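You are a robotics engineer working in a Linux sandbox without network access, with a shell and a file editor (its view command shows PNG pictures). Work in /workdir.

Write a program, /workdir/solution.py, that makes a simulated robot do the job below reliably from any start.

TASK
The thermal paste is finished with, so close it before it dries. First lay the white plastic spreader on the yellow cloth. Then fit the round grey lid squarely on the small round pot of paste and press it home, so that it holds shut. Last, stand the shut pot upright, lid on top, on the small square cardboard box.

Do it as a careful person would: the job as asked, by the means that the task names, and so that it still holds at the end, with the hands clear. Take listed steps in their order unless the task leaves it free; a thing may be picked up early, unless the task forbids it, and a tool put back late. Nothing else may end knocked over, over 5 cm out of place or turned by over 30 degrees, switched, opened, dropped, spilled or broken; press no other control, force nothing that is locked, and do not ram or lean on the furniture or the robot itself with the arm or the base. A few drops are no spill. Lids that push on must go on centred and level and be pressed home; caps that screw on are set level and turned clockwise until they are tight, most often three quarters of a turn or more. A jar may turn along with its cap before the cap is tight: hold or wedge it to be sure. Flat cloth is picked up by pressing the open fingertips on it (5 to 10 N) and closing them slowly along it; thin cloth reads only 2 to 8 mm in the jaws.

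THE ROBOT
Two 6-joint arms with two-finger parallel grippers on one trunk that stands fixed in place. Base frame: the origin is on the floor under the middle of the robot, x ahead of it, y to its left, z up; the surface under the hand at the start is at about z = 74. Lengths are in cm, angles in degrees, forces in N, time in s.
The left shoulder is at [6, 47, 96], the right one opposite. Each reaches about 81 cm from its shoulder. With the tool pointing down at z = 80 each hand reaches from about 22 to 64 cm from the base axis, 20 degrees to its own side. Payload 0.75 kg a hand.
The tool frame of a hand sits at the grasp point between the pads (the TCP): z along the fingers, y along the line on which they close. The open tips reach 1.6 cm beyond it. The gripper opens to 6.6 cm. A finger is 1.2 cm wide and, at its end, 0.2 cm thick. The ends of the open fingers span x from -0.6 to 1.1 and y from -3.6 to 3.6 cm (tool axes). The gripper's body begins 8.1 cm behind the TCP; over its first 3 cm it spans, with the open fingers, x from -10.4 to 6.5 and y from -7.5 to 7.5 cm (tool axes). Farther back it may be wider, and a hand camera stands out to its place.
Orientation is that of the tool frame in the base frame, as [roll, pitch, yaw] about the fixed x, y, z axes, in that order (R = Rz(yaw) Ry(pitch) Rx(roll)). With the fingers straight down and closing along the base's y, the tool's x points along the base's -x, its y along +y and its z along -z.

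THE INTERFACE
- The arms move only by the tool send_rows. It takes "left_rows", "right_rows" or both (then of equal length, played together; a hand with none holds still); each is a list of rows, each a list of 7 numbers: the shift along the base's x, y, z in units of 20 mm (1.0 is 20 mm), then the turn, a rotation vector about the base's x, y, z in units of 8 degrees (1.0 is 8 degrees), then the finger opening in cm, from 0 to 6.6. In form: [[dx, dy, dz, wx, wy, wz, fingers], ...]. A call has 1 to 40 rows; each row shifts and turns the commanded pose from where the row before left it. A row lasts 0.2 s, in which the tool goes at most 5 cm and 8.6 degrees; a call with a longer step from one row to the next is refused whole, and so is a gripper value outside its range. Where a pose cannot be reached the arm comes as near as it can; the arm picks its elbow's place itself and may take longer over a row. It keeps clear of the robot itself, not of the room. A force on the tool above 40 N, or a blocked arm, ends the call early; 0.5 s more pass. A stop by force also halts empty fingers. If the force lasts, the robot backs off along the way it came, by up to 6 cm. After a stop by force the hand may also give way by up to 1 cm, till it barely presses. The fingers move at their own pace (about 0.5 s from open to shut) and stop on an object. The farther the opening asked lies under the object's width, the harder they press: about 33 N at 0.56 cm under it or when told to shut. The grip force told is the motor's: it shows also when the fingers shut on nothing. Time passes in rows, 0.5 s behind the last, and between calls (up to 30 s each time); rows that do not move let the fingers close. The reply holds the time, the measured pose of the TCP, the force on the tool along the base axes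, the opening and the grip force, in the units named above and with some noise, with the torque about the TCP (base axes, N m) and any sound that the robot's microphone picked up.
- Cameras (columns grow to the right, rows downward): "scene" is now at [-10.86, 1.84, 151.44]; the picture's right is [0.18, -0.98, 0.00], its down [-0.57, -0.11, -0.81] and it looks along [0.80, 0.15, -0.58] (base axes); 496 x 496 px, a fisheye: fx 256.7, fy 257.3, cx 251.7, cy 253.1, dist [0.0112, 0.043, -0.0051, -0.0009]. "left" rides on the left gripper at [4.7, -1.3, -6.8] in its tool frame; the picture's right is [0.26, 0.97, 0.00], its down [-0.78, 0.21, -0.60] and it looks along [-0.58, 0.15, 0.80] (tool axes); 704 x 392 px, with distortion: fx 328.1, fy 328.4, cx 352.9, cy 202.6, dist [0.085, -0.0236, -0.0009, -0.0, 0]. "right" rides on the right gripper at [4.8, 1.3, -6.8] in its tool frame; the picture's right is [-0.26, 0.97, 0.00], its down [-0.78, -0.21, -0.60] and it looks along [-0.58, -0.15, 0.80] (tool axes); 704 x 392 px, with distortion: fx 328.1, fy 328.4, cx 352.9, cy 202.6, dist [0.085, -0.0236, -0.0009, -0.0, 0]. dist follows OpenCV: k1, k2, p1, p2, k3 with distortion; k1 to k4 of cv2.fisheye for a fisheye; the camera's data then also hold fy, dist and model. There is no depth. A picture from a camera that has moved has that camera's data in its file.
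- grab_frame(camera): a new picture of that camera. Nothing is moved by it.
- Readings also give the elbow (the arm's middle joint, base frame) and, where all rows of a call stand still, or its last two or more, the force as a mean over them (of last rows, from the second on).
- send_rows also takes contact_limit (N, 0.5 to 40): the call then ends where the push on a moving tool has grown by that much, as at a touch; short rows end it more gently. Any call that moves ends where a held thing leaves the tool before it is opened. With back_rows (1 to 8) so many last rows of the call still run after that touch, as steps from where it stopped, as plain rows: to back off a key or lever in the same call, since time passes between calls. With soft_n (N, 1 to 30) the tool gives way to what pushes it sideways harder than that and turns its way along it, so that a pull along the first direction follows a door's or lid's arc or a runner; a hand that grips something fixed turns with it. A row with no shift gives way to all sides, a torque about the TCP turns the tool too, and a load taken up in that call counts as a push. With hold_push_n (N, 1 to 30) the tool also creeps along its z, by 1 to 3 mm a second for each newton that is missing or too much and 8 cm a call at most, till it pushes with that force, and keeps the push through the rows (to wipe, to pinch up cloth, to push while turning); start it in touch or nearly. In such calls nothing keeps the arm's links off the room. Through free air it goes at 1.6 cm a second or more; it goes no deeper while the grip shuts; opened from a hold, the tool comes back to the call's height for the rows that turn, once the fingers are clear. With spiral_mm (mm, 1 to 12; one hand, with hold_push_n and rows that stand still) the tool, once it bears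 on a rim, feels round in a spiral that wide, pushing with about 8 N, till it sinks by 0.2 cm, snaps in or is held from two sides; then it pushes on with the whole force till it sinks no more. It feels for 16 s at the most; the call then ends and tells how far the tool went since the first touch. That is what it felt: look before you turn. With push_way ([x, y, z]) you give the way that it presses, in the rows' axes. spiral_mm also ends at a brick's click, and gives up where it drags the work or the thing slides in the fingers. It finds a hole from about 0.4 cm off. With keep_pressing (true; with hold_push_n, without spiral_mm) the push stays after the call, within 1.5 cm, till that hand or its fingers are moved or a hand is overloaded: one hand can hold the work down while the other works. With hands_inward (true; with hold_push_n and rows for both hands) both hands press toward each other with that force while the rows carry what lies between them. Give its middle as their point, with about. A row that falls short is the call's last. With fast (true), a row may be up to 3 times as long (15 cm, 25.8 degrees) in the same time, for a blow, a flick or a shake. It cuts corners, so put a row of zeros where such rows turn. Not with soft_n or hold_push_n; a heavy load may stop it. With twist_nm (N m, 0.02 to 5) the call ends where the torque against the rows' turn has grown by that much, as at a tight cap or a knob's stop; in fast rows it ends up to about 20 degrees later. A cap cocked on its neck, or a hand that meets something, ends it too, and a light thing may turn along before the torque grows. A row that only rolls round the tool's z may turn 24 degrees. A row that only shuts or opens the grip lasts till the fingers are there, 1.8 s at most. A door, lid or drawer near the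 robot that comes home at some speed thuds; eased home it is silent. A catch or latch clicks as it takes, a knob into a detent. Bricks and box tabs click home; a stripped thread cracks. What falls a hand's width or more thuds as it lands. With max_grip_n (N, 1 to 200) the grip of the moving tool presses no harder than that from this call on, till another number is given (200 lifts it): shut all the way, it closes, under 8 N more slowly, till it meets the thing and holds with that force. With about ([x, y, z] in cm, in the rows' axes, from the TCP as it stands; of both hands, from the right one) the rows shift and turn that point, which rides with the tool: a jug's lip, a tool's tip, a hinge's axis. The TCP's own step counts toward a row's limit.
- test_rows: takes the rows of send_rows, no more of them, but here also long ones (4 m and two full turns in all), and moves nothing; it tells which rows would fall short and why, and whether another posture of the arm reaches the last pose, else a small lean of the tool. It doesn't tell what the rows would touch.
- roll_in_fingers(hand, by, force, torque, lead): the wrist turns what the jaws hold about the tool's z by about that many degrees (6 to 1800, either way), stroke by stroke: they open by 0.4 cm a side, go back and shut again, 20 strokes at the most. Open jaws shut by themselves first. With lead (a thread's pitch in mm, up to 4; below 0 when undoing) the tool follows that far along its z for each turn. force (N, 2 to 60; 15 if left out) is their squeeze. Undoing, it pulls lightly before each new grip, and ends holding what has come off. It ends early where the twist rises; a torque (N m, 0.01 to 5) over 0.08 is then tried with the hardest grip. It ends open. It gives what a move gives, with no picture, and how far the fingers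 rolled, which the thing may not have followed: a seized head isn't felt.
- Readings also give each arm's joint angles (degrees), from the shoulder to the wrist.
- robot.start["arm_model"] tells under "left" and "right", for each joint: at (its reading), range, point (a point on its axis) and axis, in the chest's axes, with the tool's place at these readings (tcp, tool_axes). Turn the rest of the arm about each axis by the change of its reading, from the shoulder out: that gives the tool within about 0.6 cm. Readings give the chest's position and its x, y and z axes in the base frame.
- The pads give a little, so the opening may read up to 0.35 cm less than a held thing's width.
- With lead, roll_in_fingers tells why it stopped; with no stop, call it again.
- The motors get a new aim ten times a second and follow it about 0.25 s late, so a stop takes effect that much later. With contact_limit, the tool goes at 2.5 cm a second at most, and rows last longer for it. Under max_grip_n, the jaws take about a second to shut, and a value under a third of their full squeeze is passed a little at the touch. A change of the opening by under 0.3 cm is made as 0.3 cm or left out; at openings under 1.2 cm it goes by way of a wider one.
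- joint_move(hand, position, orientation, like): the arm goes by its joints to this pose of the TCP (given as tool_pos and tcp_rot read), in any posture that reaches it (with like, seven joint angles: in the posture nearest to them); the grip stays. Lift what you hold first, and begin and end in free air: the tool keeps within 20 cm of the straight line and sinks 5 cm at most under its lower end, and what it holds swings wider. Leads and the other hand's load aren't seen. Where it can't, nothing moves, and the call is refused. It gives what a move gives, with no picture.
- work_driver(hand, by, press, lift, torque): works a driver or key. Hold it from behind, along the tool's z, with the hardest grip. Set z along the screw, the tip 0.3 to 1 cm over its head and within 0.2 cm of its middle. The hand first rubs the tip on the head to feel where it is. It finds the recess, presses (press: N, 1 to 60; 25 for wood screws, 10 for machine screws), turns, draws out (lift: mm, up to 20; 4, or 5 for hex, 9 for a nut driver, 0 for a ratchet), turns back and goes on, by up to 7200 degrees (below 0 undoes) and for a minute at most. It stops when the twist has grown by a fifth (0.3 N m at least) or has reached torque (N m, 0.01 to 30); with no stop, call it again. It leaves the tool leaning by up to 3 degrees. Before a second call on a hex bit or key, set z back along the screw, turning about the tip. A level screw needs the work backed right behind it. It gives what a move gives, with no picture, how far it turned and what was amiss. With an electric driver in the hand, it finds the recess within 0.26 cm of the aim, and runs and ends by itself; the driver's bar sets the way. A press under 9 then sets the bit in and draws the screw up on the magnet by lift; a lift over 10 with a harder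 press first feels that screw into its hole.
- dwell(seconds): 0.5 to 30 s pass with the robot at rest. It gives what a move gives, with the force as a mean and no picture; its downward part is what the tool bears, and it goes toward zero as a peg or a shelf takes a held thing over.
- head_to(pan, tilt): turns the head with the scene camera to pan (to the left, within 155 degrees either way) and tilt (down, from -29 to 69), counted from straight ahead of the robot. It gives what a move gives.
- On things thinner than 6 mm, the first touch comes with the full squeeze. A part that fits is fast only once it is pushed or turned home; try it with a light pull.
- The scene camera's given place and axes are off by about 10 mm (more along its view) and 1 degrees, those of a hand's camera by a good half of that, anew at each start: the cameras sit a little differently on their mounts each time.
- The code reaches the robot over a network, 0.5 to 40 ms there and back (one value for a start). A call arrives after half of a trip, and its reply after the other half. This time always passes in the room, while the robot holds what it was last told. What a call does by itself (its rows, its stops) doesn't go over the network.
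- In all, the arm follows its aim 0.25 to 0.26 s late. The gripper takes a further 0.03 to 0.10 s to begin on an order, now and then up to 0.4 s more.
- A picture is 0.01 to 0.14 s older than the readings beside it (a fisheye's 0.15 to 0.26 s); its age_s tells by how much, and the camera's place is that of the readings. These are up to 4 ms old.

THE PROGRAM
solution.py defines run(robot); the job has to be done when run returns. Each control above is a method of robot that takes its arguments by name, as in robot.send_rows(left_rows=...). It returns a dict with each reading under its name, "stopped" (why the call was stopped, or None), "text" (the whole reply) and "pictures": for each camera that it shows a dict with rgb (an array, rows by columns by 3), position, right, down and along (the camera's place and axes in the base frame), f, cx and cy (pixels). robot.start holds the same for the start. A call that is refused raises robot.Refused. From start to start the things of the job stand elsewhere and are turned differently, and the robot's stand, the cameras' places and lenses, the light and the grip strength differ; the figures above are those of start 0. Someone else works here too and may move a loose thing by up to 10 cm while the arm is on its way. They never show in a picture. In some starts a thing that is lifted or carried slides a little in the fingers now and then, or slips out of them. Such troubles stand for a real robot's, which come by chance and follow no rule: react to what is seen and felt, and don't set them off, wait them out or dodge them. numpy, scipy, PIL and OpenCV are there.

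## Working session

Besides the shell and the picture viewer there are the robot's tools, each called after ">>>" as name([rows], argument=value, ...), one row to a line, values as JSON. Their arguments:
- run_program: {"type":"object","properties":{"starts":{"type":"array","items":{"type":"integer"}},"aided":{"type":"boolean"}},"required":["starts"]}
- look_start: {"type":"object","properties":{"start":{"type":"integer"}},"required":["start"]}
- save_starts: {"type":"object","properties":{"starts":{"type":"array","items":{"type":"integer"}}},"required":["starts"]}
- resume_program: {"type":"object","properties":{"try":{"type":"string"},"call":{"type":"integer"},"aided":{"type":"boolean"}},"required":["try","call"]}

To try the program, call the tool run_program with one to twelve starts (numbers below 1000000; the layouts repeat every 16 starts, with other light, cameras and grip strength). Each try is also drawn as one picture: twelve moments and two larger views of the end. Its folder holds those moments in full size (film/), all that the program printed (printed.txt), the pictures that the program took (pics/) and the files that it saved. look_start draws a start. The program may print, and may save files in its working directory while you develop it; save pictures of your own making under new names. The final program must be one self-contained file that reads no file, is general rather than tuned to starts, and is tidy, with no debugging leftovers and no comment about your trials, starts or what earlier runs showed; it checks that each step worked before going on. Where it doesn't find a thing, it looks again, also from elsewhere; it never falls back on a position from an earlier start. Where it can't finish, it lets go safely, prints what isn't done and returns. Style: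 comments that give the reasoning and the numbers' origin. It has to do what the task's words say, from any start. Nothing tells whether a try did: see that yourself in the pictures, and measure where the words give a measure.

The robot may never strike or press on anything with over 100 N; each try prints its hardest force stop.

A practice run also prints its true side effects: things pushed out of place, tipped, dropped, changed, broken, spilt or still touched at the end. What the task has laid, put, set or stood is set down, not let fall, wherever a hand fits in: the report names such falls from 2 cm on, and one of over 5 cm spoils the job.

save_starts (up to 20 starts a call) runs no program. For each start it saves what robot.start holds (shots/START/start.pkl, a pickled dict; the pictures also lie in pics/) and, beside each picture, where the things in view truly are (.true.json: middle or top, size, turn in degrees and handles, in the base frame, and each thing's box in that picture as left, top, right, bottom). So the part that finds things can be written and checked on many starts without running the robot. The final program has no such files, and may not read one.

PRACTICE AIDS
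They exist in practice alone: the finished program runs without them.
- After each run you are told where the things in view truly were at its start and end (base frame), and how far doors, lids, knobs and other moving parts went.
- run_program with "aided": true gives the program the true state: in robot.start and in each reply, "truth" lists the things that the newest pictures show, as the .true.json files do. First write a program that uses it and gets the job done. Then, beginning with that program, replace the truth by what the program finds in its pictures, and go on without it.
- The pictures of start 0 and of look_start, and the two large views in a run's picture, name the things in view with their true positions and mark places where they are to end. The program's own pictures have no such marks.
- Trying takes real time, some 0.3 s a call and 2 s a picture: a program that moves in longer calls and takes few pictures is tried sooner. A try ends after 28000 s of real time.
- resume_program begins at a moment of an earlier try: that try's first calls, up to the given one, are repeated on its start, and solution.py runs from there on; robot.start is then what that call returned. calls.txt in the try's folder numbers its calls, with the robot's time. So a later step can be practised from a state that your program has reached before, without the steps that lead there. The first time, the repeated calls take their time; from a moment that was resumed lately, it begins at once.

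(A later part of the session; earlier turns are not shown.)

View /workdir/pics/m.png

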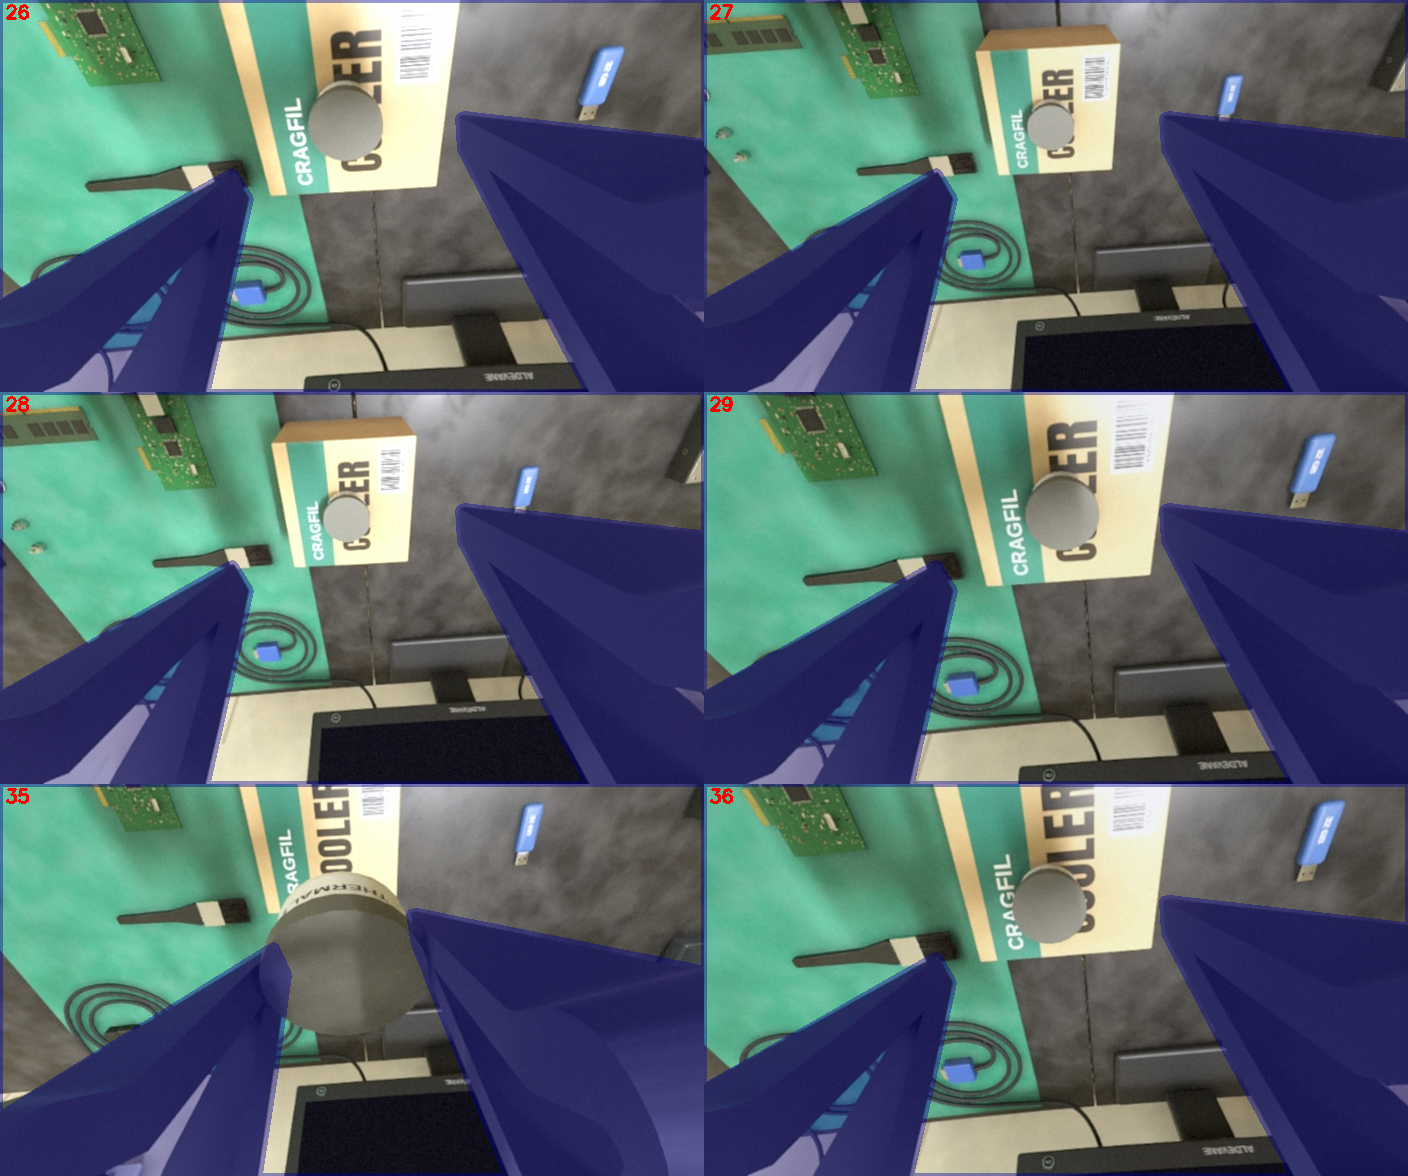

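```bash
cd /workdir && cat build.sh && wc -l src/* && cat src/a_base.py src/b_vision.py
```

```text
#!/bin/bash
cd /workdir
if [ "$1" = final ]; then cat src/[a-e]_*.py | grep -v '#DBG$' > solution.py; else cat src/[a-e]_*.py src/z_dbg.py $2 > solution.py; fi
python3 -m py_compile solution.py && wc -l solution.py
   78 src/a_base.py
  256 src/b_vision.py
  217 src/c_find.py
  197 src/d_arm.py
  546 src/e_job.py
   33 src/z_dbg.py
 1327 total
"""Put the spreader on the cloth, shut the pot of paste and stand it on the box.

Lengths are in cm, angles in degrees, forces in N; places are in the base frame unless said otherwise.

The right arm does all the work. Its soft joints stick and jump by a millimetre or two and its readings
are some millimetres off, so every thing is measured against the fingertips in the hand camera's picture
just before it is touched, heights are found by touch, and the lid is centred by its own skirt.
"""
import copy
from contextlib import suppress
from dataclasses import dataclass

import cv2
import numpy as np
from scipy.optimize import least_squares
from scipy.spatial.transform import Rotation

UP = np.array([0.0, 0.0, 1.0])
TABLE = 74.0                                    # height of the desk, from the task
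SHOULDER = np.array([6.0, -47.0, 96.0])         # the right one, from the task
TIP = 1.6                                       # the fingertips reach this far beyond the TCP
WORK_AREA = np.array([[15.0, -55.0], [84.0, 28.0]])     # the part of the desk about the right arm's reach

# Measured sizes of the things. The radii are the mean ones of their faceted outlines.
LID_RADIUS, LID_HEIGHT = 2.09, 0.7
POT_RADIUS, POT_BORE, POT_HEIGHT = 1.91, 1.72, 2.0
SHUT_HEIGHT = 2.15                              # pot and lid, when the lid is home
BOX_SIDE, BOX_HEIGHT = 12.0, 9.0
CLOTH_SIDE = 15.5
# The round things, and how high their tops stand over the desk. "shut" is the pot with the lid on it.
ROUND = {"lid": LID_HEIGHT, "pot": POT_HEIGHT, "shut": SHUT_HEIGHT, "stood": BOX_HEIGHT + SHUT_HEIGHT}
SPREADER_SHAPE = np.array([[-4.1, -0.4], [1.9, -0.4], [1.9, -0.8], [4.1, -0.8],
                           [4.1, 0.8], [1.9, 0.8], [1.9, 0.4], [-4.1, 0.4]])


class Trouble(Exception):
    """A step did not go as planned; it is worth trying again from a fresh look."""


def turn(vector):
    return Rotation.from_rotvec(vector, degrees=True).as_matrix()


def turn_vector(rotation):
    return Rotation.from_matrix(rotation).as_rotvec(degrees=True)


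def turn_onto(a, b):
    """The shortest rotation that takes direction a to direction b."""
    return Rotation.align_vectors([b], [a])[0].as_matrix()


def unit(v):
    return v / np.linalg.norm(v, axis=-1, keepdims=True)


def slant(normal):
    return np.degrees(np.arccos(np.clip(normal[2], -1, 1)))


def heading(yaw):
    return turn([0, 0, yaw])[:, 0]


def bearing(place):
    """The yaw of the upright plane in which the right arm works when its hand is at this place."""
    return np.degrees(np.arctan2(place[1] - SHOULDER[1], place[0] - SHOULDER[0]))


def pointing(yaw, lean=0.0):
    """Tool axes with the fingers down, leant so that they point towards yaw; they close across yaw."""
    return turn([0, 0, yaw]) @ turn([0, -lean, 0]) @ np.diag([-1.0, 1.0, -1.0])


def at_height(place, z):
    return np.array([place[0], place[1], z])


# ---------------------------------------------------------------------------------------------- seeing

class View:
    """A picture with its camera, and a mask of the pixels that nothing known hides."""

    def __init__(self, picture):
        self.rgb = picture["rgb"].astype(np.float32)
        # The square root evens out the strength of edges in shade and in light.
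        self.tone = cv2.GaussianBlur(np.sqrt(self.rgb / 255), (0, 0), 0.8)
        self.place = np.array(picture["position"], float)
        axes = np.array([picture["right"], picture["down"], picture["along"]]).T
        self.axes = Rotation.from_matrix(axes).as_matrix()
        self.focal = np.array([picture["f"], picture.get("fy", picture["f"])])
        self.middle = np.array([picture["cx"], picture["cy"]])
        self.dist = np.array(picture["dist"], float)
        self.fisheye = picture["model"] == "fisheye"
        self.free = np.pad(np.ones(np.subtract(self.rgb.shape[:2], 6), np.uint8), 3)

    def carried(self, shift, rotation):
        """The same picture with its camera turned about the origin and then shifted."""
        view = copy.copy(self)
        view.place, view.axes = shift + rotation @ self.place, rotation @ self.axes
        return view

    def project(self, points):
        local = (points - self.place) @ self.axes
        xy = local[..., :2] / np.maximum(local[..., 2:], 0.05)
        r2, k = (xy ** 2).sum(-1, keepdims=True), self.dist
        if self.fisheye:
            r = np.sqrt(r2) + 1e-9
            a = np.arctan(r)
            xy = xy * a * (1 + k[0] * a ** 2 + k[1] * a ** 4 + k[2] * a ** 6 + k[3] * a ** 8) / r
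        else:
            r2 = np.minimum(r2, 2.0)            # beyond the picture's corners the polynomial folds back
            p = k[[3, 2]]
            xy = xy * (1 + k[0] * r2 + k[1] * r2 ** 2 + k[4] * r2 ** 3 + 2 * (xy @ p)[..., None]) + p * r2
        return np.clip(xy * self.focal + self.middle, -5000, 5000)

    def hide(self, points):
        """Mask a convex body, with a margin of 4 px for its blurred edge."""
        hull = cv2.convexHull(self.project(points).round().astype(np.int32))
        self.free = self.free.copy()
        cv2.fillConvexPoly(self.free, hull, 0)
        cv2.polylines(self.free, [hull], True, 0, 8)

    def shows(self, pixels):
        return sample(self.free, pixels, cv2.INTER_NEAREST) > 0

    def plan(self, z, scale):
        """The pixels of a grid over the work area at height z, scale points to the cm."""
        (x0, y0), (x1, y1) = WORK_AREA
        x, y = np.mgrid[x0:x1:1 / scale, y0:y1:1 / scale]
        return self.project(np.stack([x, y, np.full_like(x, z)], -1))

    def colours(self, points):
        pixels = self.project(points)
        return sample(self.rgb, pixels)[self.shows(pixels)]


def sample(image, pixels, how=cv2.INTER_LINEAR):
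    grid = pixels.astype(np.float32).reshape(len(pixels), -1, 2)
    return cv2.remap(image, grid, None, how).reshape(pixels.shape[:-1] + image.shape[2:])


@dataclass
class Sight:
    """Where a thing was seen: the middle of its top, that face's normal, and how sure the fit is."""
    top: np.ndarray
    normal: np.ndarray
    yaw: float = 0.0
    support: float = 0.0                        # the share of the outline in view that lies on edges
    shown: int = 0                              # how many of the outline's points are in view


# An outline is an array of rows [point, tangent, side]. It runs anticlockwise as the camera sees it;
# side is 1 where the inside is the brighter, -1 where the outside is, and 0 where either may be.

def polyline(corners, spacing, side):
    rows = []
    for a, b in zip(corners, corners[1:]):
        count = max(1, round(np.linalg.norm(b - a) / spacing))
        along = (np.arange(count)[:, None] + 0.5) / count
        rows.append(np.c_[a + (b - a) * along, np.tile(unit(b - a), (count, 1)), np.full(count, side)])
    return np.vstack(rows)


def polygon(shape, top, yaw, spacing):
    corners = np.c_[shape, np.zeros(len(shape))]
    rows = polyline(np.vstack([corners, corners[:1]]), spacing, 1)
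    rotation = turn([0, 0, yaw])
    return np.c_[top + rows[:, :3] @ rotation.T, rows[:, 3:6] @ rotation.T, rows[:, 6]]


def circle(middle, normal, radius, side=0, count=72):
    a = unit(np.array([normal[2], 0, -normal[0]]))
    b = np.cross(normal, a)
    angle = np.linspace(0, 2 * np.pi, count, endpoint=False)[:, None]
    return np.c_[middle + radius * (np.cos(angle) * a + np.sin(angle) * b),
                 np.cos(angle) * b - np.sin(angle) * a, np.full(count, side)]


def square(side):
    return np.array([[-1, -1], [1, -1], [1, 1], [-1, 1]]) * side / 2


def trace(view, outline):
    """An outline's pixels, and the picture's direction out of it at each."""
    pixels = view.project(outline[:, :3])
    tangent = unit(view.project(outline[:, :3] + 0.01 * outline[:, 3:6]) - pixels + 1e-9)
    return pixels, np.c_[-tangent[:, 1], tangent[:, 0]]


def edge_strength(fall, side):
    return np.where(side == 0, np.linalg.norm(fall, axis=-1) / np.sqrt(3), side * fall.mean(-1))


def find_edges(view, outline, reach):
    """For each outline point, the best edge within reach pixels across the outline."""
    pixels, outward = trace(view, outline)
    steps = np.arange(-reach - 1, reach + 1.01, 0.25)
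    probes = pixels[:, None] + steps[:, None] * outward[:, None]
    tones = sample(view.tone, probes, cv2.INTER_CUBIC)
    fall = tones[:, :-6] - tones[:, 6:]         # over 1.5 px, from inside to outside
    steps, probes, strength = steps[3:-3], probes[:, 3:-3], edge_strength(fall, outline[:, 6:])
    peak = (strength >= np.roll(strength, 1, 1)) & (strength >= np.roll(strength, -1, 1)) & view.shows(probes)
    peak[:, [0, -1]] = False
    # A strong edge counts for little more than a fair one, so that the nearer of two wins.
    merit = peak * np.tanh(strength / 0.04) * np.exp(-0.5 * (steps / reach) ** 2)
    rows, best = np.arange(len(outline)), merit.argmax(1)
    found = peak[rows, best] & (strength[rows, best] > 0.008)       # above the cameras' grain
    return probes[rows, best], outward, found, view.shows(pixels)


def fit_outline(sketch, guess, spread, reaches):
    """Move a model onto the picture's edges, searching ever closer.

    sketch(x) gives pairs (view, outline) for the parameters x, which are expected within spread of guess.
    Returns x and, for all outline points, which of them lie on an edge and which are in view.
    """
    x = guess = np.array(guess, float)
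    for reach in reaches:
        edges = [find_edges(view, outline, reach) for view, outline in sketch(x)]
        where, outward, found, shown = (np.concatenate(part) for part in zip(*edges))
        noise = max(0.35, reach / 6)

        def misses(x):
            pixels = np.vstack([view.project(outline[:, :3]) for view, outline in sketch(x)])
            return ((pixels - where) * outward).sum(1)

        def cost(x):
            miss = misses(x)[found & shown] / noise
            # Cauchy's loss, so that points on shadows and print pull but little.
            return np.r_[np.sign(miss) * np.sqrt(np.log1p(miss ** 2)), (x - guess) / spread]

        x = least_squares(cost, x, x_scale=spread, method="lm", xtol=1e-4, ftol=1e-4, max_nfev=80).x
    return x, found & shown & (abs(misses(x)) < 0.9), shown


def share(on_edge, shown):
    return on_edge.sum() / max(shown.sum(), 8)


def match_shape(view, outline, z, scale, yaws, count):
    """The likeliest places and yaws of a flat outline at height z, by the run of the edges in plan."""
    pixels = view.plan(z, scale)
    tone = cv2.GaussianBlur(sample(view.tone, pixels), (0, 0), 1.2)
    gx, gy = cv2.Sobel(tone, -1, 0, 1) / 8, cv2.Sobel(tone, -1, 1, 0) / 8
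    # With doubled angles an edge counts the same whichever of its sides is the brighter.
    doubled = ((gx + 1j * gy) ** 2).mean(2)
    doubled *= cv2.erode(view.shows(pixels).astype(np.uint8), np.ones((5, 5))) / (abs(doubled) + 0.01 ** 2)
    field = [np.ascontiguousarray(part, np.float32) for part in (doubled.real, doubled.imag)]
    half = int(np.linalg.norm(outline[:, :2], axis=1).max() * scale) + 2
    scores = []
    for yaw in yaws:
        spin = np.exp(1j * np.radians(yaw))
        spot = (outline[:, 0] + 1j * outline[:, 1]) * spin * scale + half * (1 + 1j)
        kernel = np.zeros((2 * half + 1,) * 2, complex)
        np.add.at(kernel, (spot.real.round().astype(int), spot.imag.round().astype(int)),
                  -((outline[:, 3] + 1j * outline[:, 4]) * spin) ** 2 / len(outline))
        scores.append(sum(cv2.filter2D(f, -1, k.astype(np.float32), borderType=cv2.BORDER_CONSTANT)
                          for f, k in zip(field, (kernel.real, kernel.imag))))
    score, which = np.max(scores, 0), np.argmax(scores, 0)
    sights = []
    for _ in range(count):
        i, j = np.unravel_index(score.argmax(), score.shape)
        sights.append(Sight(at_height(WORK_AREA[0] + np.array([i, j]) / scale, z), UP, yaws[which[i, j]], score[i, j]))
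        cv2.circle(score, (int(j), int(i)), half // 2, -1.0, -1)
    return [sight for sight in sights if sight.support > 0.12]


def facing(view, ring):
    """Which points of a ring lie on the side of its cylinder that the camera sees."""
    middle = ring[:, :3].mean(0)
    return (unit(ring[:, :3] - middle) * unit(view.place - ring[:, :3])).sum(1) > 0.08


def round_rings(view, kind, guess):
    """A function that draws the rings that show, about as at guess, of the lid or of the open pot."""
    radius, height = (POT_RADIUS, POT_HEIGHT) if kind == "pot" else (LID_RADIUS, LID_HEIGHT)
    near = facing(view, circle(guess.top - height * guess.normal, guess.normal, radius))

    def draw(top, normal):
        # The white pot is brighter than all about it; the glossy grey lid and the desk change with the light.
        side = int(kind == "pot")
        rings = [circle(top, normal, radius, side), circle(top - height * normal, normal, radius, side)[near]]
        return np.vstack(rings + [circle(top, normal, POT_BORE, -1)] * side)
    return draw


def fit_round(view, kind, guess, spread):
    """Fit a round thing; spread holds the doubt about x, y, z and the tilt. A circle of known size gives all."""
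    draw = round_rings(view, kind, guess)

    def normal(x):
        return turn([x[3], x[4], 0]) @ guess.normal

    x, on_edge, shown = fit_outline(lambda x: [(view, draw(x[:3], normal(x)))], [*guess.top, 0, 0],
                                    np.array([*spread, spread[3]]), (2.5, 2, 1.5, 1.5))
    return Sight(x[:3], normal(x), 0.0, share(on_edge, shown), shown.sum())


def seek_round(view, kind, guess, spread=(1.0, 1.0, 0.7, 4.0), normals=()):
    """Like fit_round, from a rougher guess. The rings lie so close together that a fit could catch on the wrong
    one, so first all shifts within 0.8 cm are tried in the picture, all these normals, and all sizes unless z is known."""
    height_known = spread[2] < 0.3
    middle = view.project(guess.top)
    per_cm = (view.project(guess.top + 0.1 * view.axes.T[:2]) - middle) / 0.1
    span = np.arange(0, 0.8 * per_cm[0, 0], 1.5)
    shifts = np.stack(np.meshgrid(*[np.r_[-span[:0:-1], span]] * 2), -1).reshape(-1, 1, 2)
    sizes = (1.0,) if height_known else np.arange(0.91, 1.1, 0.03)
    trials = []
    for normal in [guess.normal, *normals]:
        outline = round_rings(view, kind, Sight(guess.top, normal))(guess.top, normal)[::2]
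        pixels, outward = trace(view, outline)
        scores = []
        for size in sizes:
            spots = middle + size * (pixels - middle) + shifts
            fall = sample(view.tone, spots - 1.2 * outward) - sample(view.tone, spots + 1.2 * outward)
            scores.append((np.tanh(edge_strength(fall, outline[:, 6]) / 0.03) * view.shows(spots)).sum(1))
        size, shift = np.unravel_index(np.argmax(scores), np.shape(scores))
        ray = guess.top + view.axes[:, :2] @ np.linalg.solve(per_cm.T, shifts[shift, 0]) - view.place
        length = (guess.top[2] - view.place[2]) / ray[2] if height_known else 1 / sizes[size]
        trials.append(Sight(view.place + length * ray, normal, 0.0, np.max(scores)))
    best = sorted(trials, key=lambda trial: -trial.support)[:5]
    sight = max((fit_round(view, kind, trial, spread) for trial in best), key=lambda fit: fit.support)
    # Which part of the wall shows depends on the fit, so a second round settles it.
    return sight if height_known else fit_round(view, kind, sight, spread)


def fit_flat(view, shape, guess, spacing, reaches, spread=(1.0, 1.0, 0.4, 8.0)):
    """Fit a level outline; spread holds the doubt about x, y, z and the yaw."""
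    x, on_edge, shown = fit_outline(lambda x: [(view, polygon(shape, x[:3], x[3], spacing))],
                                    [*guess.top, guess.yaw], np.array(spread), reaches)
    return Sight(x[:3], UP, x[3], share(on_edge, shown), shown.sum())
```

```bash
cd /workdir && cat src/c_find.py src/d_arm.py
```

```text
def likely_places(view, kind):
    """Places where the picture may show this thing, the likeliest first."""
    if kind == "cloth":
        return yellow_square(view)
    if kind == "box":
        sights = match_shape(view, polygon(square(BOX_SIDE), np.zeros(3), 0, 0.5), TABLE + BOX_HEIGHT, 2.5, range(0, 90, 6), 12)
        return [sight for sight in sights if is_box_top(view, sight)]
    if kind == "spreader":
        sights = match_shape(view, polygon(SPREADER_SHAPE, np.zeros(3), 0, 0.25), TABLE + 0.3, 6, range(0, 360, 8), 8)
        return [sight for sight in sights if is_white_stick(view, sight)]
    rim = circle(np.zeros(3), UP, POT_RADIUS if kind == "pot" else LID_RADIUS)
    sights = match_shape(view, rim, TABLE + ROUND[kind], 6, [0], 5)
    if view.fisheye:
        # From afar the two round things differ only in that the open pot is the brighter.
        pair = [sight for sight in sights[:2] if sight.support > 0.55]
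        pair.sort(key=lambda sight: view.colours(circle(sight.top, UP, 1.2)[:, :3]).sum(), reverse=kind == "pot")
        sights[:len(pair)] = pair
    return sights


def is_yellow(rgb):
    """Red and green alike and far above blue; cardboard has clearly less green than red."""
    red, green, blue = np.moveaxis(rgb, -1, 0)
    return (blue < 0.68 * green) & (green > 0.78 * red) & (green < 1.12 * red) & (green > 45)


def yellow_square(view):
    """Where a square of the cloth's size covers the most yellow and the least else; hidden parts don't count."""
    scale = 2
    pixels = view.plan(TABLE, scale)
    shown = view.shows(pixels)
    votes = (np.where(is_yellow(sample(view.rgb, pixels)), 1, -1) * shown).astype(np.float32)
    grid = np.stack(np.mgrid[-24:25, -24:25], -1) / scale
    yaws = range(0, 90, 6)
    kernels = [(abs(grid @ turn([0, 0, yaw])[:2, :2]).max(-1) < CLOTH_SIDE / 2).astype(np.float32) for yaw in yaws]
    scores = np.array([cv2.filter2D(votes, -1, k / k.sum(), borderType=cv2.BORDER_CONSTANT) for k in kernels])
    if scores.max() < 0.2:
        return []
    # Of a cloth that is seen in part, many places fit equally well; their middle is the safest.
    best = np.argwhere(scores > scores.max() - 0.01)
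    middle = WORK_AREA[0] + best[:, 1:].mean(0) / scale
    return [Sight(at_height(middle, TABLE), UP, yaws[best[0, 0]], scores.max())]


def patch(sight, xs, ys):
    x, y = np.meshgrid(xs, ys)
    return sight.top + np.c_[x.ravel(), y.ravel(), 0 * x.ravel()] @ turn([0, 0, sight.yaw]).T


def is_box_top(view, sight):
    """The top is tan with a teal band; the mat is green all over, and the cloth and the disks have no teal."""
    red, green, blue = view.colours(patch(sight, *[np.linspace(-5.3, 5.3, 16)] * 2)).T
    if len(red) < 80:
        return False
    teal = (green > 1.12 * red) & (green > 60)
    tan = (red > 1.1 * blue) & (red > green) & (red > 100)
    return 0.06 < teal.mean() < 0.5 and tan.mean() > 0.3


def is_white_stick(view, sight):
    along = np.linspace(-3.3, 1.5, 12)
    middle, left, right = (view.colours(patch(sight, along, [y])) for y in (0, 1.1, -1.1))
    if min(len(middle), len(left), len(right)) < 4:
        return False
    # Blue tells white from the yellow cloth as well as from the dark desk.
    middle, left, right = (np.median(strip[:, 2]) for strip in (middle, left, right))
    return middle > 1.2 * max(left, right)


def sharpen(view, kind, guess):
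    """Measure the thing that is about at guess in a hand camera's picture; None if it is not that thing."""
    if kind == "cloth":
        return guess
    if kind == "box":
        sight = fit_flat(view, square(BOX_SIDE), guess, 0.5, (12, 6, 3))
        return sight if sight.support > 0.45 and sight.shown > 33 and is_box_top(view, sight) else None
    if kind == "spreader":
        # Only the blade tells one end from the other, so both ways round are tried.
        fits = [fit_flat(view, SPREADER_SHAPE, Sight(guess.top, UP, guess.yaw + flip), 0.2, (12, 6, 3)) for flip in (0, 180)]
        sight = max(fits, key=lambda fit: fit.support)
        return sight if sight.support > 0.45 and sight.shown > 44 and is_white_stick(view, sight) else None
    # A picture of a circle fits a big far one as well as a small near one, so what shows a lid's outline is
    # first tried as the pot, which alone has a second edge inside its rim.
    ray = guess.top - view.place
    length = 1.0 if kind == "pot" else (TABLE + POT_HEIGHT - view.place[2]) / ray[2]
    pot = seek_round(view, "pot", Sight(view.place + length * ray, UP))
    is_pot = pot.support > 0.7 and pot.shown > 80
    if kind == "pot" or is_pot:
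        return pot if kind == "pot" and is_pot and abs(pot.top[2] - TABLE - POT_HEIGHT) < 1.2 else None
    lid = seek_round(view, "lid", guess)
    if lid.support > 0.5 and (lid.support < 0.85 or slant(lid.normal) > 4):
        # It may lean on the pot, which tilts it by up to 40 degrees.
        normals = [turn(tilt * heading(yaw)) @ UP for tilt in (10, 20, 30, 40) for yaw in range(0, 360, 600 // tilt)]
        lid = seek_round(view, "lid", lid, (1.0, 1.0, 0.7, 8.0), [UP, *normals])
    # A lid on the pot is 1.5 cm higher than one on the desk. The box is near the camera, but farther from the shoulder.
    fits = lid.support > 0.7 and lid.shown > 55 and abs(lid.top[2] - TABLE - ROUND[kind]) < (1.5 if kind == "stood" else 0.85)
    return lid if fits and is_plain_grey(view, lid) else None


def is_plain_grey(view, sight):
    """The lid's top has no print and little colour; only soft shadows cross it."""
    pixels = view.project(circle(sight.top, sight.normal, 1.3, count=120)[:, :3])
    tones = sample(view.tone, pixels)[view.shows(pixels)]
    if len(tones) < 30:
        return False
    mean = tones.mean(0)
    return abs(np.diff(tones, axis=0)).mean() < 0.012 and np.ptp(mean) < 0.2 * mean.max()


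def recognise(view, kind, near):
    """The thing in a hand camera's picture, as far from near as someone may have moved it and a guess may be off."""
    guesses = [guess for guess in likely_places(view, kind) if np.linalg.norm((guess.top - near)[:2]) < 15]
    for guess in guesses[:4]:
        sight = sharpen(view, kind, guess)
        if sight:
            return sight
    return None


# The finger's shape in tool axes, fitted to its silhouette: a tip 1.0 wide and 0.15 thick, from which
# the edges spread by these amounts for each cm up the finger.
FINGER_X = ((0.5, 0.165), (-0.5, -0.35))        # the side towards the camera, and the one away from it
FINGER_Y = ((0.0, 0.095), (0.15, 0.52))         # the inner face and the outer one


def finger_corners(opening, hand, back):
    """The corners near-inner, near-outer, far-inner, far-outer of one finger, back cm up from its tip."""
    return np.array([[x + dx * back, hand * (opening / 2 + y + dy * back), TIP - back]
                     for x, dx in FINGER_X for y, dy in FINGER_Y])


def finger_outline(opening):
    rows = []
    for hand in (-1, 1):
        tip, up = finger_corners(opening, hand, 0), finger_corners(opening, hand, 1.5)
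        rows.append(polyline(np.array([up[1], tip[1], tip[0], tip[2], up[2]])[::hand], 0.12, -1))
    return np.vstack(rows)


def held_lid(view, guess):
    """The lid in the fingers. It may have slid along them, or pivoted about the line on which they close."""
    spread = (0.3, 0.3, 0.3, 5.0)
    sight = fit_round(view, "lid", guess, spread)
    if sight.support < 0.8:
        normals = [turn(pitch * view.tool[:, 1]) @ guess.normal for pitch in range(-40, 41, 5)]
        other = seek_round(view, "lid", guess, spread, normals)
        if other.support > sight.support + 0.1:
            return other
    return sight


def foot_shows(view, lid):
    """Whether the near edge of the pot's foot shows where it must if the pot hangs from this lid."""
    foot = circle(lid.top - SHUT_HEIGHT * lid.normal, lid.normal, POT_RADIUS)
    pixels, outward = trace(view, foot[facing(view, foot)])
    shown = view.shows(pixels - 3 * outward)
    fall = sample(view.tone, pixels - 3 * outward) - sample(view.tone, pixels + 3 * outward)
    dbg('  foot', share((edge_strength(fall, 0) > 0.03) & shown, shown), shown.sum())  #DBG
    return share((edge_strength(fall, 0) > 0.03) & shown, shown) > 0.5


class HandCamera:
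    """The right hand's camera, with what has been learnt about its mount and the tool's true tilt."""

    def __init__(self, robot, arm):
        self.robot, self.arm = robot, arm
        view = View(robot.start["pictures"]["right"]).carried(-arm.axes.T @ arm.place, arm.axes.T)
        self.told_place, self.told_axes = view.place, view.axes
        self.mount = np.zeros(6)                # shift and turn from the told mount to the true one
        self.tilt = np.eye(3)                   # from the tool's axes as read to its true ones

    def grab(self):
        """A new picture in tool axes, by the told mount, and the tool's pose as read with it."""
        view = View(self.robot.grab_frame(camera="right")["pictures"]["right"])
        axes = view.axes @ self.told_axes.T
        place = view.place - axes @ self.told_place
        view.place, view.axes = self.told_place, self.told_axes
        return view, place, axes

    @staticmethod
    def remounted(view, mount):
        rotation = turn(mount[3:])
        return view.carried(view.place + mount[:3] - rotation @ view.place, rotation)

    def calibrate(self, shots):
        """Fit the mount to the fingertips in pairs (picture, opening); False if they did not stand out."""
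        def sketch(mount):
            return [(self.remounted(view, mount), finger_outline(opening)) for view, opening in shots]

        # The task gives about 0.6 cm (more along the view) and 0.6 degrees for the mount's error.
        mount, on_edge, shown = fit_outline(sketch, np.zeros(6), np.array([1, 1, 1, 0.6, 0.6, 0.6]), (50, 25, 12, 6, 3, 2))
        dbg('calib', mount, share(on_edge, shown))  #DBG
        if share(on_edge, shown) < 0.7:
            return False
        self.mount = mount
        return True

    def look(self):
        """A new picture in the base frame with the fingers masked; tcp and tool give the tool's pose in it."""
        view, place, axes = self.grab()
        view = self.remounted(view, self.mount)
        for hand in (-1, 1):
            view.hide(np.vstack([finger_corners(self.arm.opening, hand, back) for back in (0, 3, 5, 6.5)]))
        view = view.carried(place, self.tilt @ axes)
        view.tcp, view.tool = place, self.tilt @ axes
        keep(view, self)  #DBG
        return view

    def level_by(self, view, sight):
        """A round top that lies flat shows how the tool truly tilts. Returns the sight put right by that."""
        if sight.support < 0.7 or slant(sight.normal) > 7:
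            return sight
        correction = turn_onto(sight.normal, UP)
        self.tilt = correction @ self.tilt
        return Sight(view.tcp + correction @ (sight.top - view.tcp), UP, sight.yaw, sight.support, sight.shown)


# ---------------------------------------------------------------------------------------------- moving

JOINTS = [0, 1, 3, 4, 5, 6]                     # of the seven in the readings; the third is fixed
WAIST, LIFT, WRIST = 0, 1, 4                    # among the six: turn about the upright, shoulder, wrist pitch
# Measured on these arms: how far a joint's command leads before its friction lets go (degrees), and its
# stiffness (N m per degree). The leads differ with posture and are corrected after each move.
FRICTION_LEAD = np.array([0.12, 1.1, 0.45, 0.2, 0.3, 0.2])
STIFFNESS = np.array([1.0, 4.6, 4.0, 0.2, 0.65, 0.2])


class Chain:
    """An arm's kinematics, from the model that the robot gives."""

    def __init__(self, start, side):
        model, chest = start["arm_model"][side], np.array(start["chest position"])
        self.rest, self.limits = np.array(model["at"])[JOINTS], np.array(model["range"])[JOINTS]
        self.points, self.axes = np.array(model["point"])[JOINTS] + chest, unit(np.array(model["axis"])[JOINTS])
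        self.tcp = np.array(model["tcp"]) + chest
        self.tool = Rotation.from_matrix(np.array(model["tool_axes"]).T).as_matrix()

    def forward(self, joints):
        """The TCP, the tool's axes, and the Jacobian (cm and radians per radian)."""
        rotation, shift, axes, points = np.eye(3), np.zeros(3), [], []
        for axis, point, own in zip(self.axes, self.points, turn(self.axes * (joints - self.rest)[:, None])):
            axes.append(rotation @ axis)
            points.append(rotation @ point + shift)
            shift, rotation = shift + rotation @ (point - own @ point), rotation @ own
        tcp = rotation @ self.tcp + shift
        return tcp, rotation @ self.tool, np.vstack([np.cross(axes, tcp - points).T, np.transpose(axes)])

    def pose(self, joints):
        return self.forward(joints)[:2]

    def inverse(self, place, axes, joints):
        """The joints for a pose, near the given ones. The damping keeps a straight wrist or arm from flailing."""
        joints = np.array(joints, float)
        weight = np.array([1, 1, 1, 20, 20, 20])            # a radian counts as the 20 cm from wrist to TCP
        for _ in range(40):
            tcp, tool, jacobian = self.forward(joints)
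            jacobian = jacobian * weight[:, None]
            miss = np.r_[place - tcp, np.radians(turn_vector(axes @ tool.T))] * weight
            step = np.degrees(np.linalg.solve(jacobian.T @ jacobian + 0.5 * np.eye(6), jacobian.T @ miss))
            joints += step * 20 / max(20, abs(step).max())
            if abs(step).max() < 2e-3:
                break
        return joints

    def reaches(self, place, axes):
        """Whether the pose is in reach with the elbow still bent and the wrist clear of its singular straight."""
        spin = (np.degrees(np.arctan2(-axes[0, 1], axes[1, 1])) - bearing(place) + 180) % 360 - 180
        joints = self.inverse(place, axes, [bearing(place), 20, 100, 0, 45, -spin])
        inside = (joints > self.limits[:, 0] + 10).all() and (joints < self.limits[:, 1] - 10).all()
        return inside and joints[2] > 22 and abs(joints[WRIST]) > 7 and np.linalg.norm(self.pose(joints)[0] - place) < 0.1


class Arm:
    """One arm. The rows are worked out in joint space, so that each joint's friction can be allowed for."""

    def __init__(self, robot, side):
        self.robot, self.side, self.chain = robot, side, Chain(robot.start, side)
        self.heard = []
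        self.take(robot.start)
        self.command, self.fingers = (self.place, self.axes), 6.6
        self.lead = {1: FRICTION_LEAD.copy(), -1: -FRICTION_LEAD}

    def take(self, reply):
        side = self.side
        self.place, self.opening = np.array(reply[side + "_tool_pos"]), reply[side + "_grip_width"]
        self.axes = Rotation.from_euler("xyz", reply[side + "_tcp_rot"], degrees=True).as_matrix()
        self.force = np.array(reply.get(side + "_mean force", reply[side + "_wrist_force"]))
        # The pose is read more finely than the joint angles are.
        self.joints = self.chain.inverse(self.place, self.axes, np.array(reply[side + "_joint angles"])[JOINTS])
        self.heard += [line for line in reply["text"].splitlines() if line.startswith("heard")]
        see(self, reply)  #DBG

    def present_lead(self):
        return self.chain.inverse(*self.command, self.joints) - self.joints

    def slack(self):
        """The lead at which no joint is about to move."""
        return (self.lead[1] + self.lead[-1]) / 2

    def row(self, start, end, parts=1):
        shift, rotation = end[0] - start[0], turn_vector(end[1] @ start[1].T)
        return [float(v) for v in (*(shift / 2 / parts), *(rotation / 8 / parts), self.fingers)]

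    def send(self, poses, rests=1):
        """Command these poses in turn, then rest. A call that the robot stops raises Trouble."""
        rows = []
        for pose in poses:
            whole = self.row(self.command, pose)
            # A row may go 5 cm and 8.6 degrees.
            parts = int(np.ceil(max(np.linalg.norm(whole[:3]) / 2.45, np.linalg.norm(whole[3:6]) / 1.05, 1)))
            rows += [self.row(self.command, pose, parts)] * parts
            self.command = pose
        rows += [[0.0] * 6 + [self.fingers]] * rests
        for first in range(0, len(rows), 40):
            reply = self.robot.send_rows(**{self.side + "_rows": rows[first:first + 40]})
            self.take(reply)
            if reply["stopped"]:
                self.command = (self.place, self.axes)
                raise Trouble(reply["stopped"])

    def body_allows(self, place, axes):
        reply = self.robot.test_rows(**{self.side + "_rows": [self.row(self.command, (place, axes))]})
        return "fall short" not in reply["text"]

    def move(self, place, axes, stride=3.0, rests=2, learn=True):
        """Go in a straight line, stride cm a row; each joint's command leads by what its friction takes."""
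        shift, rotation = place - self.place, turn_vector(axes @ self.axes.T)
        count = int(np.ceil(max(np.linalg.norm(shift) / stride, np.linalg.norm(rotation) / 7, 1)))
        joints = turned_at = self.joints
        lead, way, poses = self.present_lead(), np.zeros(6), []
        for part in np.arange(1, count + 1) / count:
            joints = self.chain.inverse(self.place + part * shift, turn(part * rotation) @ self.axes, joints)
            moving = abs(joints - turned_at) > [0.03, 0.03, 0.03, 0.1, 0.08, 0.3]       # above the readings' noise
            way, turned_at = np.where(moving, np.sign(joints - turned_at), way), np.where(moving, joints, turned_at)
            lead = np.where(way > 0, self.lead[1], np.where(way < 0, self.lead[-1], lead))
            poses.append(self.chain.pose(joints + lead))
        self.send(poses, rests)
        if learn:
            for joint, left in enumerate(self.present_lead()):
                if way[joint]:
                    # Part of a change is the arm's sag, which counts both ways. No friction changes by over a degree.
                    change = np.clip(left - self.lead[way[joint]][joint], -1, 1)
                    self.lead[way[joint]][joint] += change
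                    self.lead[-way[joint]][joint] += 0.3 * change

    def inch(self, place, slop=(0.03, 0.08, 0.06)):
        """A step of millimetres by waist, shoulder and wrist alone, with the other joints slack.

        The shoulder only ever lowers the hand, since turning it back shakes the wrist loose. slop is the miss
        (sideways, in height, in reach) for which the joint that would mend it is left alone.
        """
        used = [WAIST, LIFT, WRIST]
        jacobian = np.radians(self.chain.forward(self.joints)[2][:3, used])
        miss = place - self.place
        wanted = np.linalg.solve(jacobian, miss)
        if wanted[1] * -jacobian[2, 1] < slop[1]:
            wanted[[0, 2]], wanted[1] = np.linalg.solve(jacobian[:2, [0, 2]], miss[:2]), 0
        wanted[[0, 2]] *= (abs(wanted) * np.linalg.norm(jacobian, axis=0) > slop)[[0, 2]]
        step = np.zeros(6)
        step[used] = wanted
        half = (self.lead[1] - self.lead[-1]) / 2
        resting = np.clip(self.present_lead(), self.slack() - 0.4 * half, self.slack() + 0.4 * half)
        resting[LIFT] = min(self.present_lead()[LIFT], self.slack()[LIFT] + 0.7 * half[LIFT])
        goal = self.joints + step
        self.send([self.chain.pose(goal + np.where(step > 0, self.lead[1], np.where(step < 0, self.lead[-1], resting)))])
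        for joint in used:
            if step[joint]:
                way = np.sign(step[joint])
                self.lead[way][joint] += np.clip(0.7 * (goal - self.joints)[joint], -0.3, 0.3)
                self.lead[-way][joint] = way * min(way * self.lead[-way][joint], way * self.lead[way][joint] - 0.05)
        dbg('   inch', miss, '->', place - self.place)  #DBG

    def feel_down(self, place, axes, beyond):
        """Sink straight towards place and up to beyond cm past it. True, and at rest, once something bears the hand.

        The force reading is mostly friction, but the height is read to 0.1 mm. The arm gives about 20 N for each
        cm, so a hand that has fallen 0.33 cm further behind its aim than it was presses with some 7 N.
        """
        aim, least_lag = at_height(place, min(self.place[2], place[2] + 0.5)), 0.2
        while aim[2] > place[2] - beyond - 0.5:
            before, aim = self.place[2], aim - 0.19 * UP
            self.move(aim, axes, stride=0.5, rests=1, learn=False)
            lag = self.place[2] - aim[2]
            least_lag = min(least_lag, max(lag, -0.05))
            dbg('   feel', self.place - aim, 'z', self.place[2], self.force[2])  #DBG
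            if lag - least_lag > 0.33 and before - self.place[2] < 0.08:
                self.relax()
                return True
        return False

    def relax(self):
        self.send([self.chain.pose(self.joints + self.slack())])

    def press(self, most, done):
        """Press straight down in steps of 3 N until done() or the reading reaches most.

        A command that simply lay lower would also push sideways, because the joints differ in stiffness; so each
        joint is wound up by just the torque that the force needs.
        """
        joints = self.joints + self.slack()
        for step in range(20):
            if done() or self.force[2] > most:
                break
            jacobian = self.chain.forward(self.joints)[2][:3] / 100
            joints = joints + jacobian.T @ (-(9 if step == 0 else 3) * UP) / STIFFNESS
            self.send([self.chain.pose(joints)], rests=2)
            dbg('   press', self.place, self.force, self.heard)  #DBG
        self.relax()

    def grip(self, opening):
        self.fingers = opening
        self.send([], rests=6)                  # 0.5 s of travel, and up to 0.5 s before the fingers begin
```

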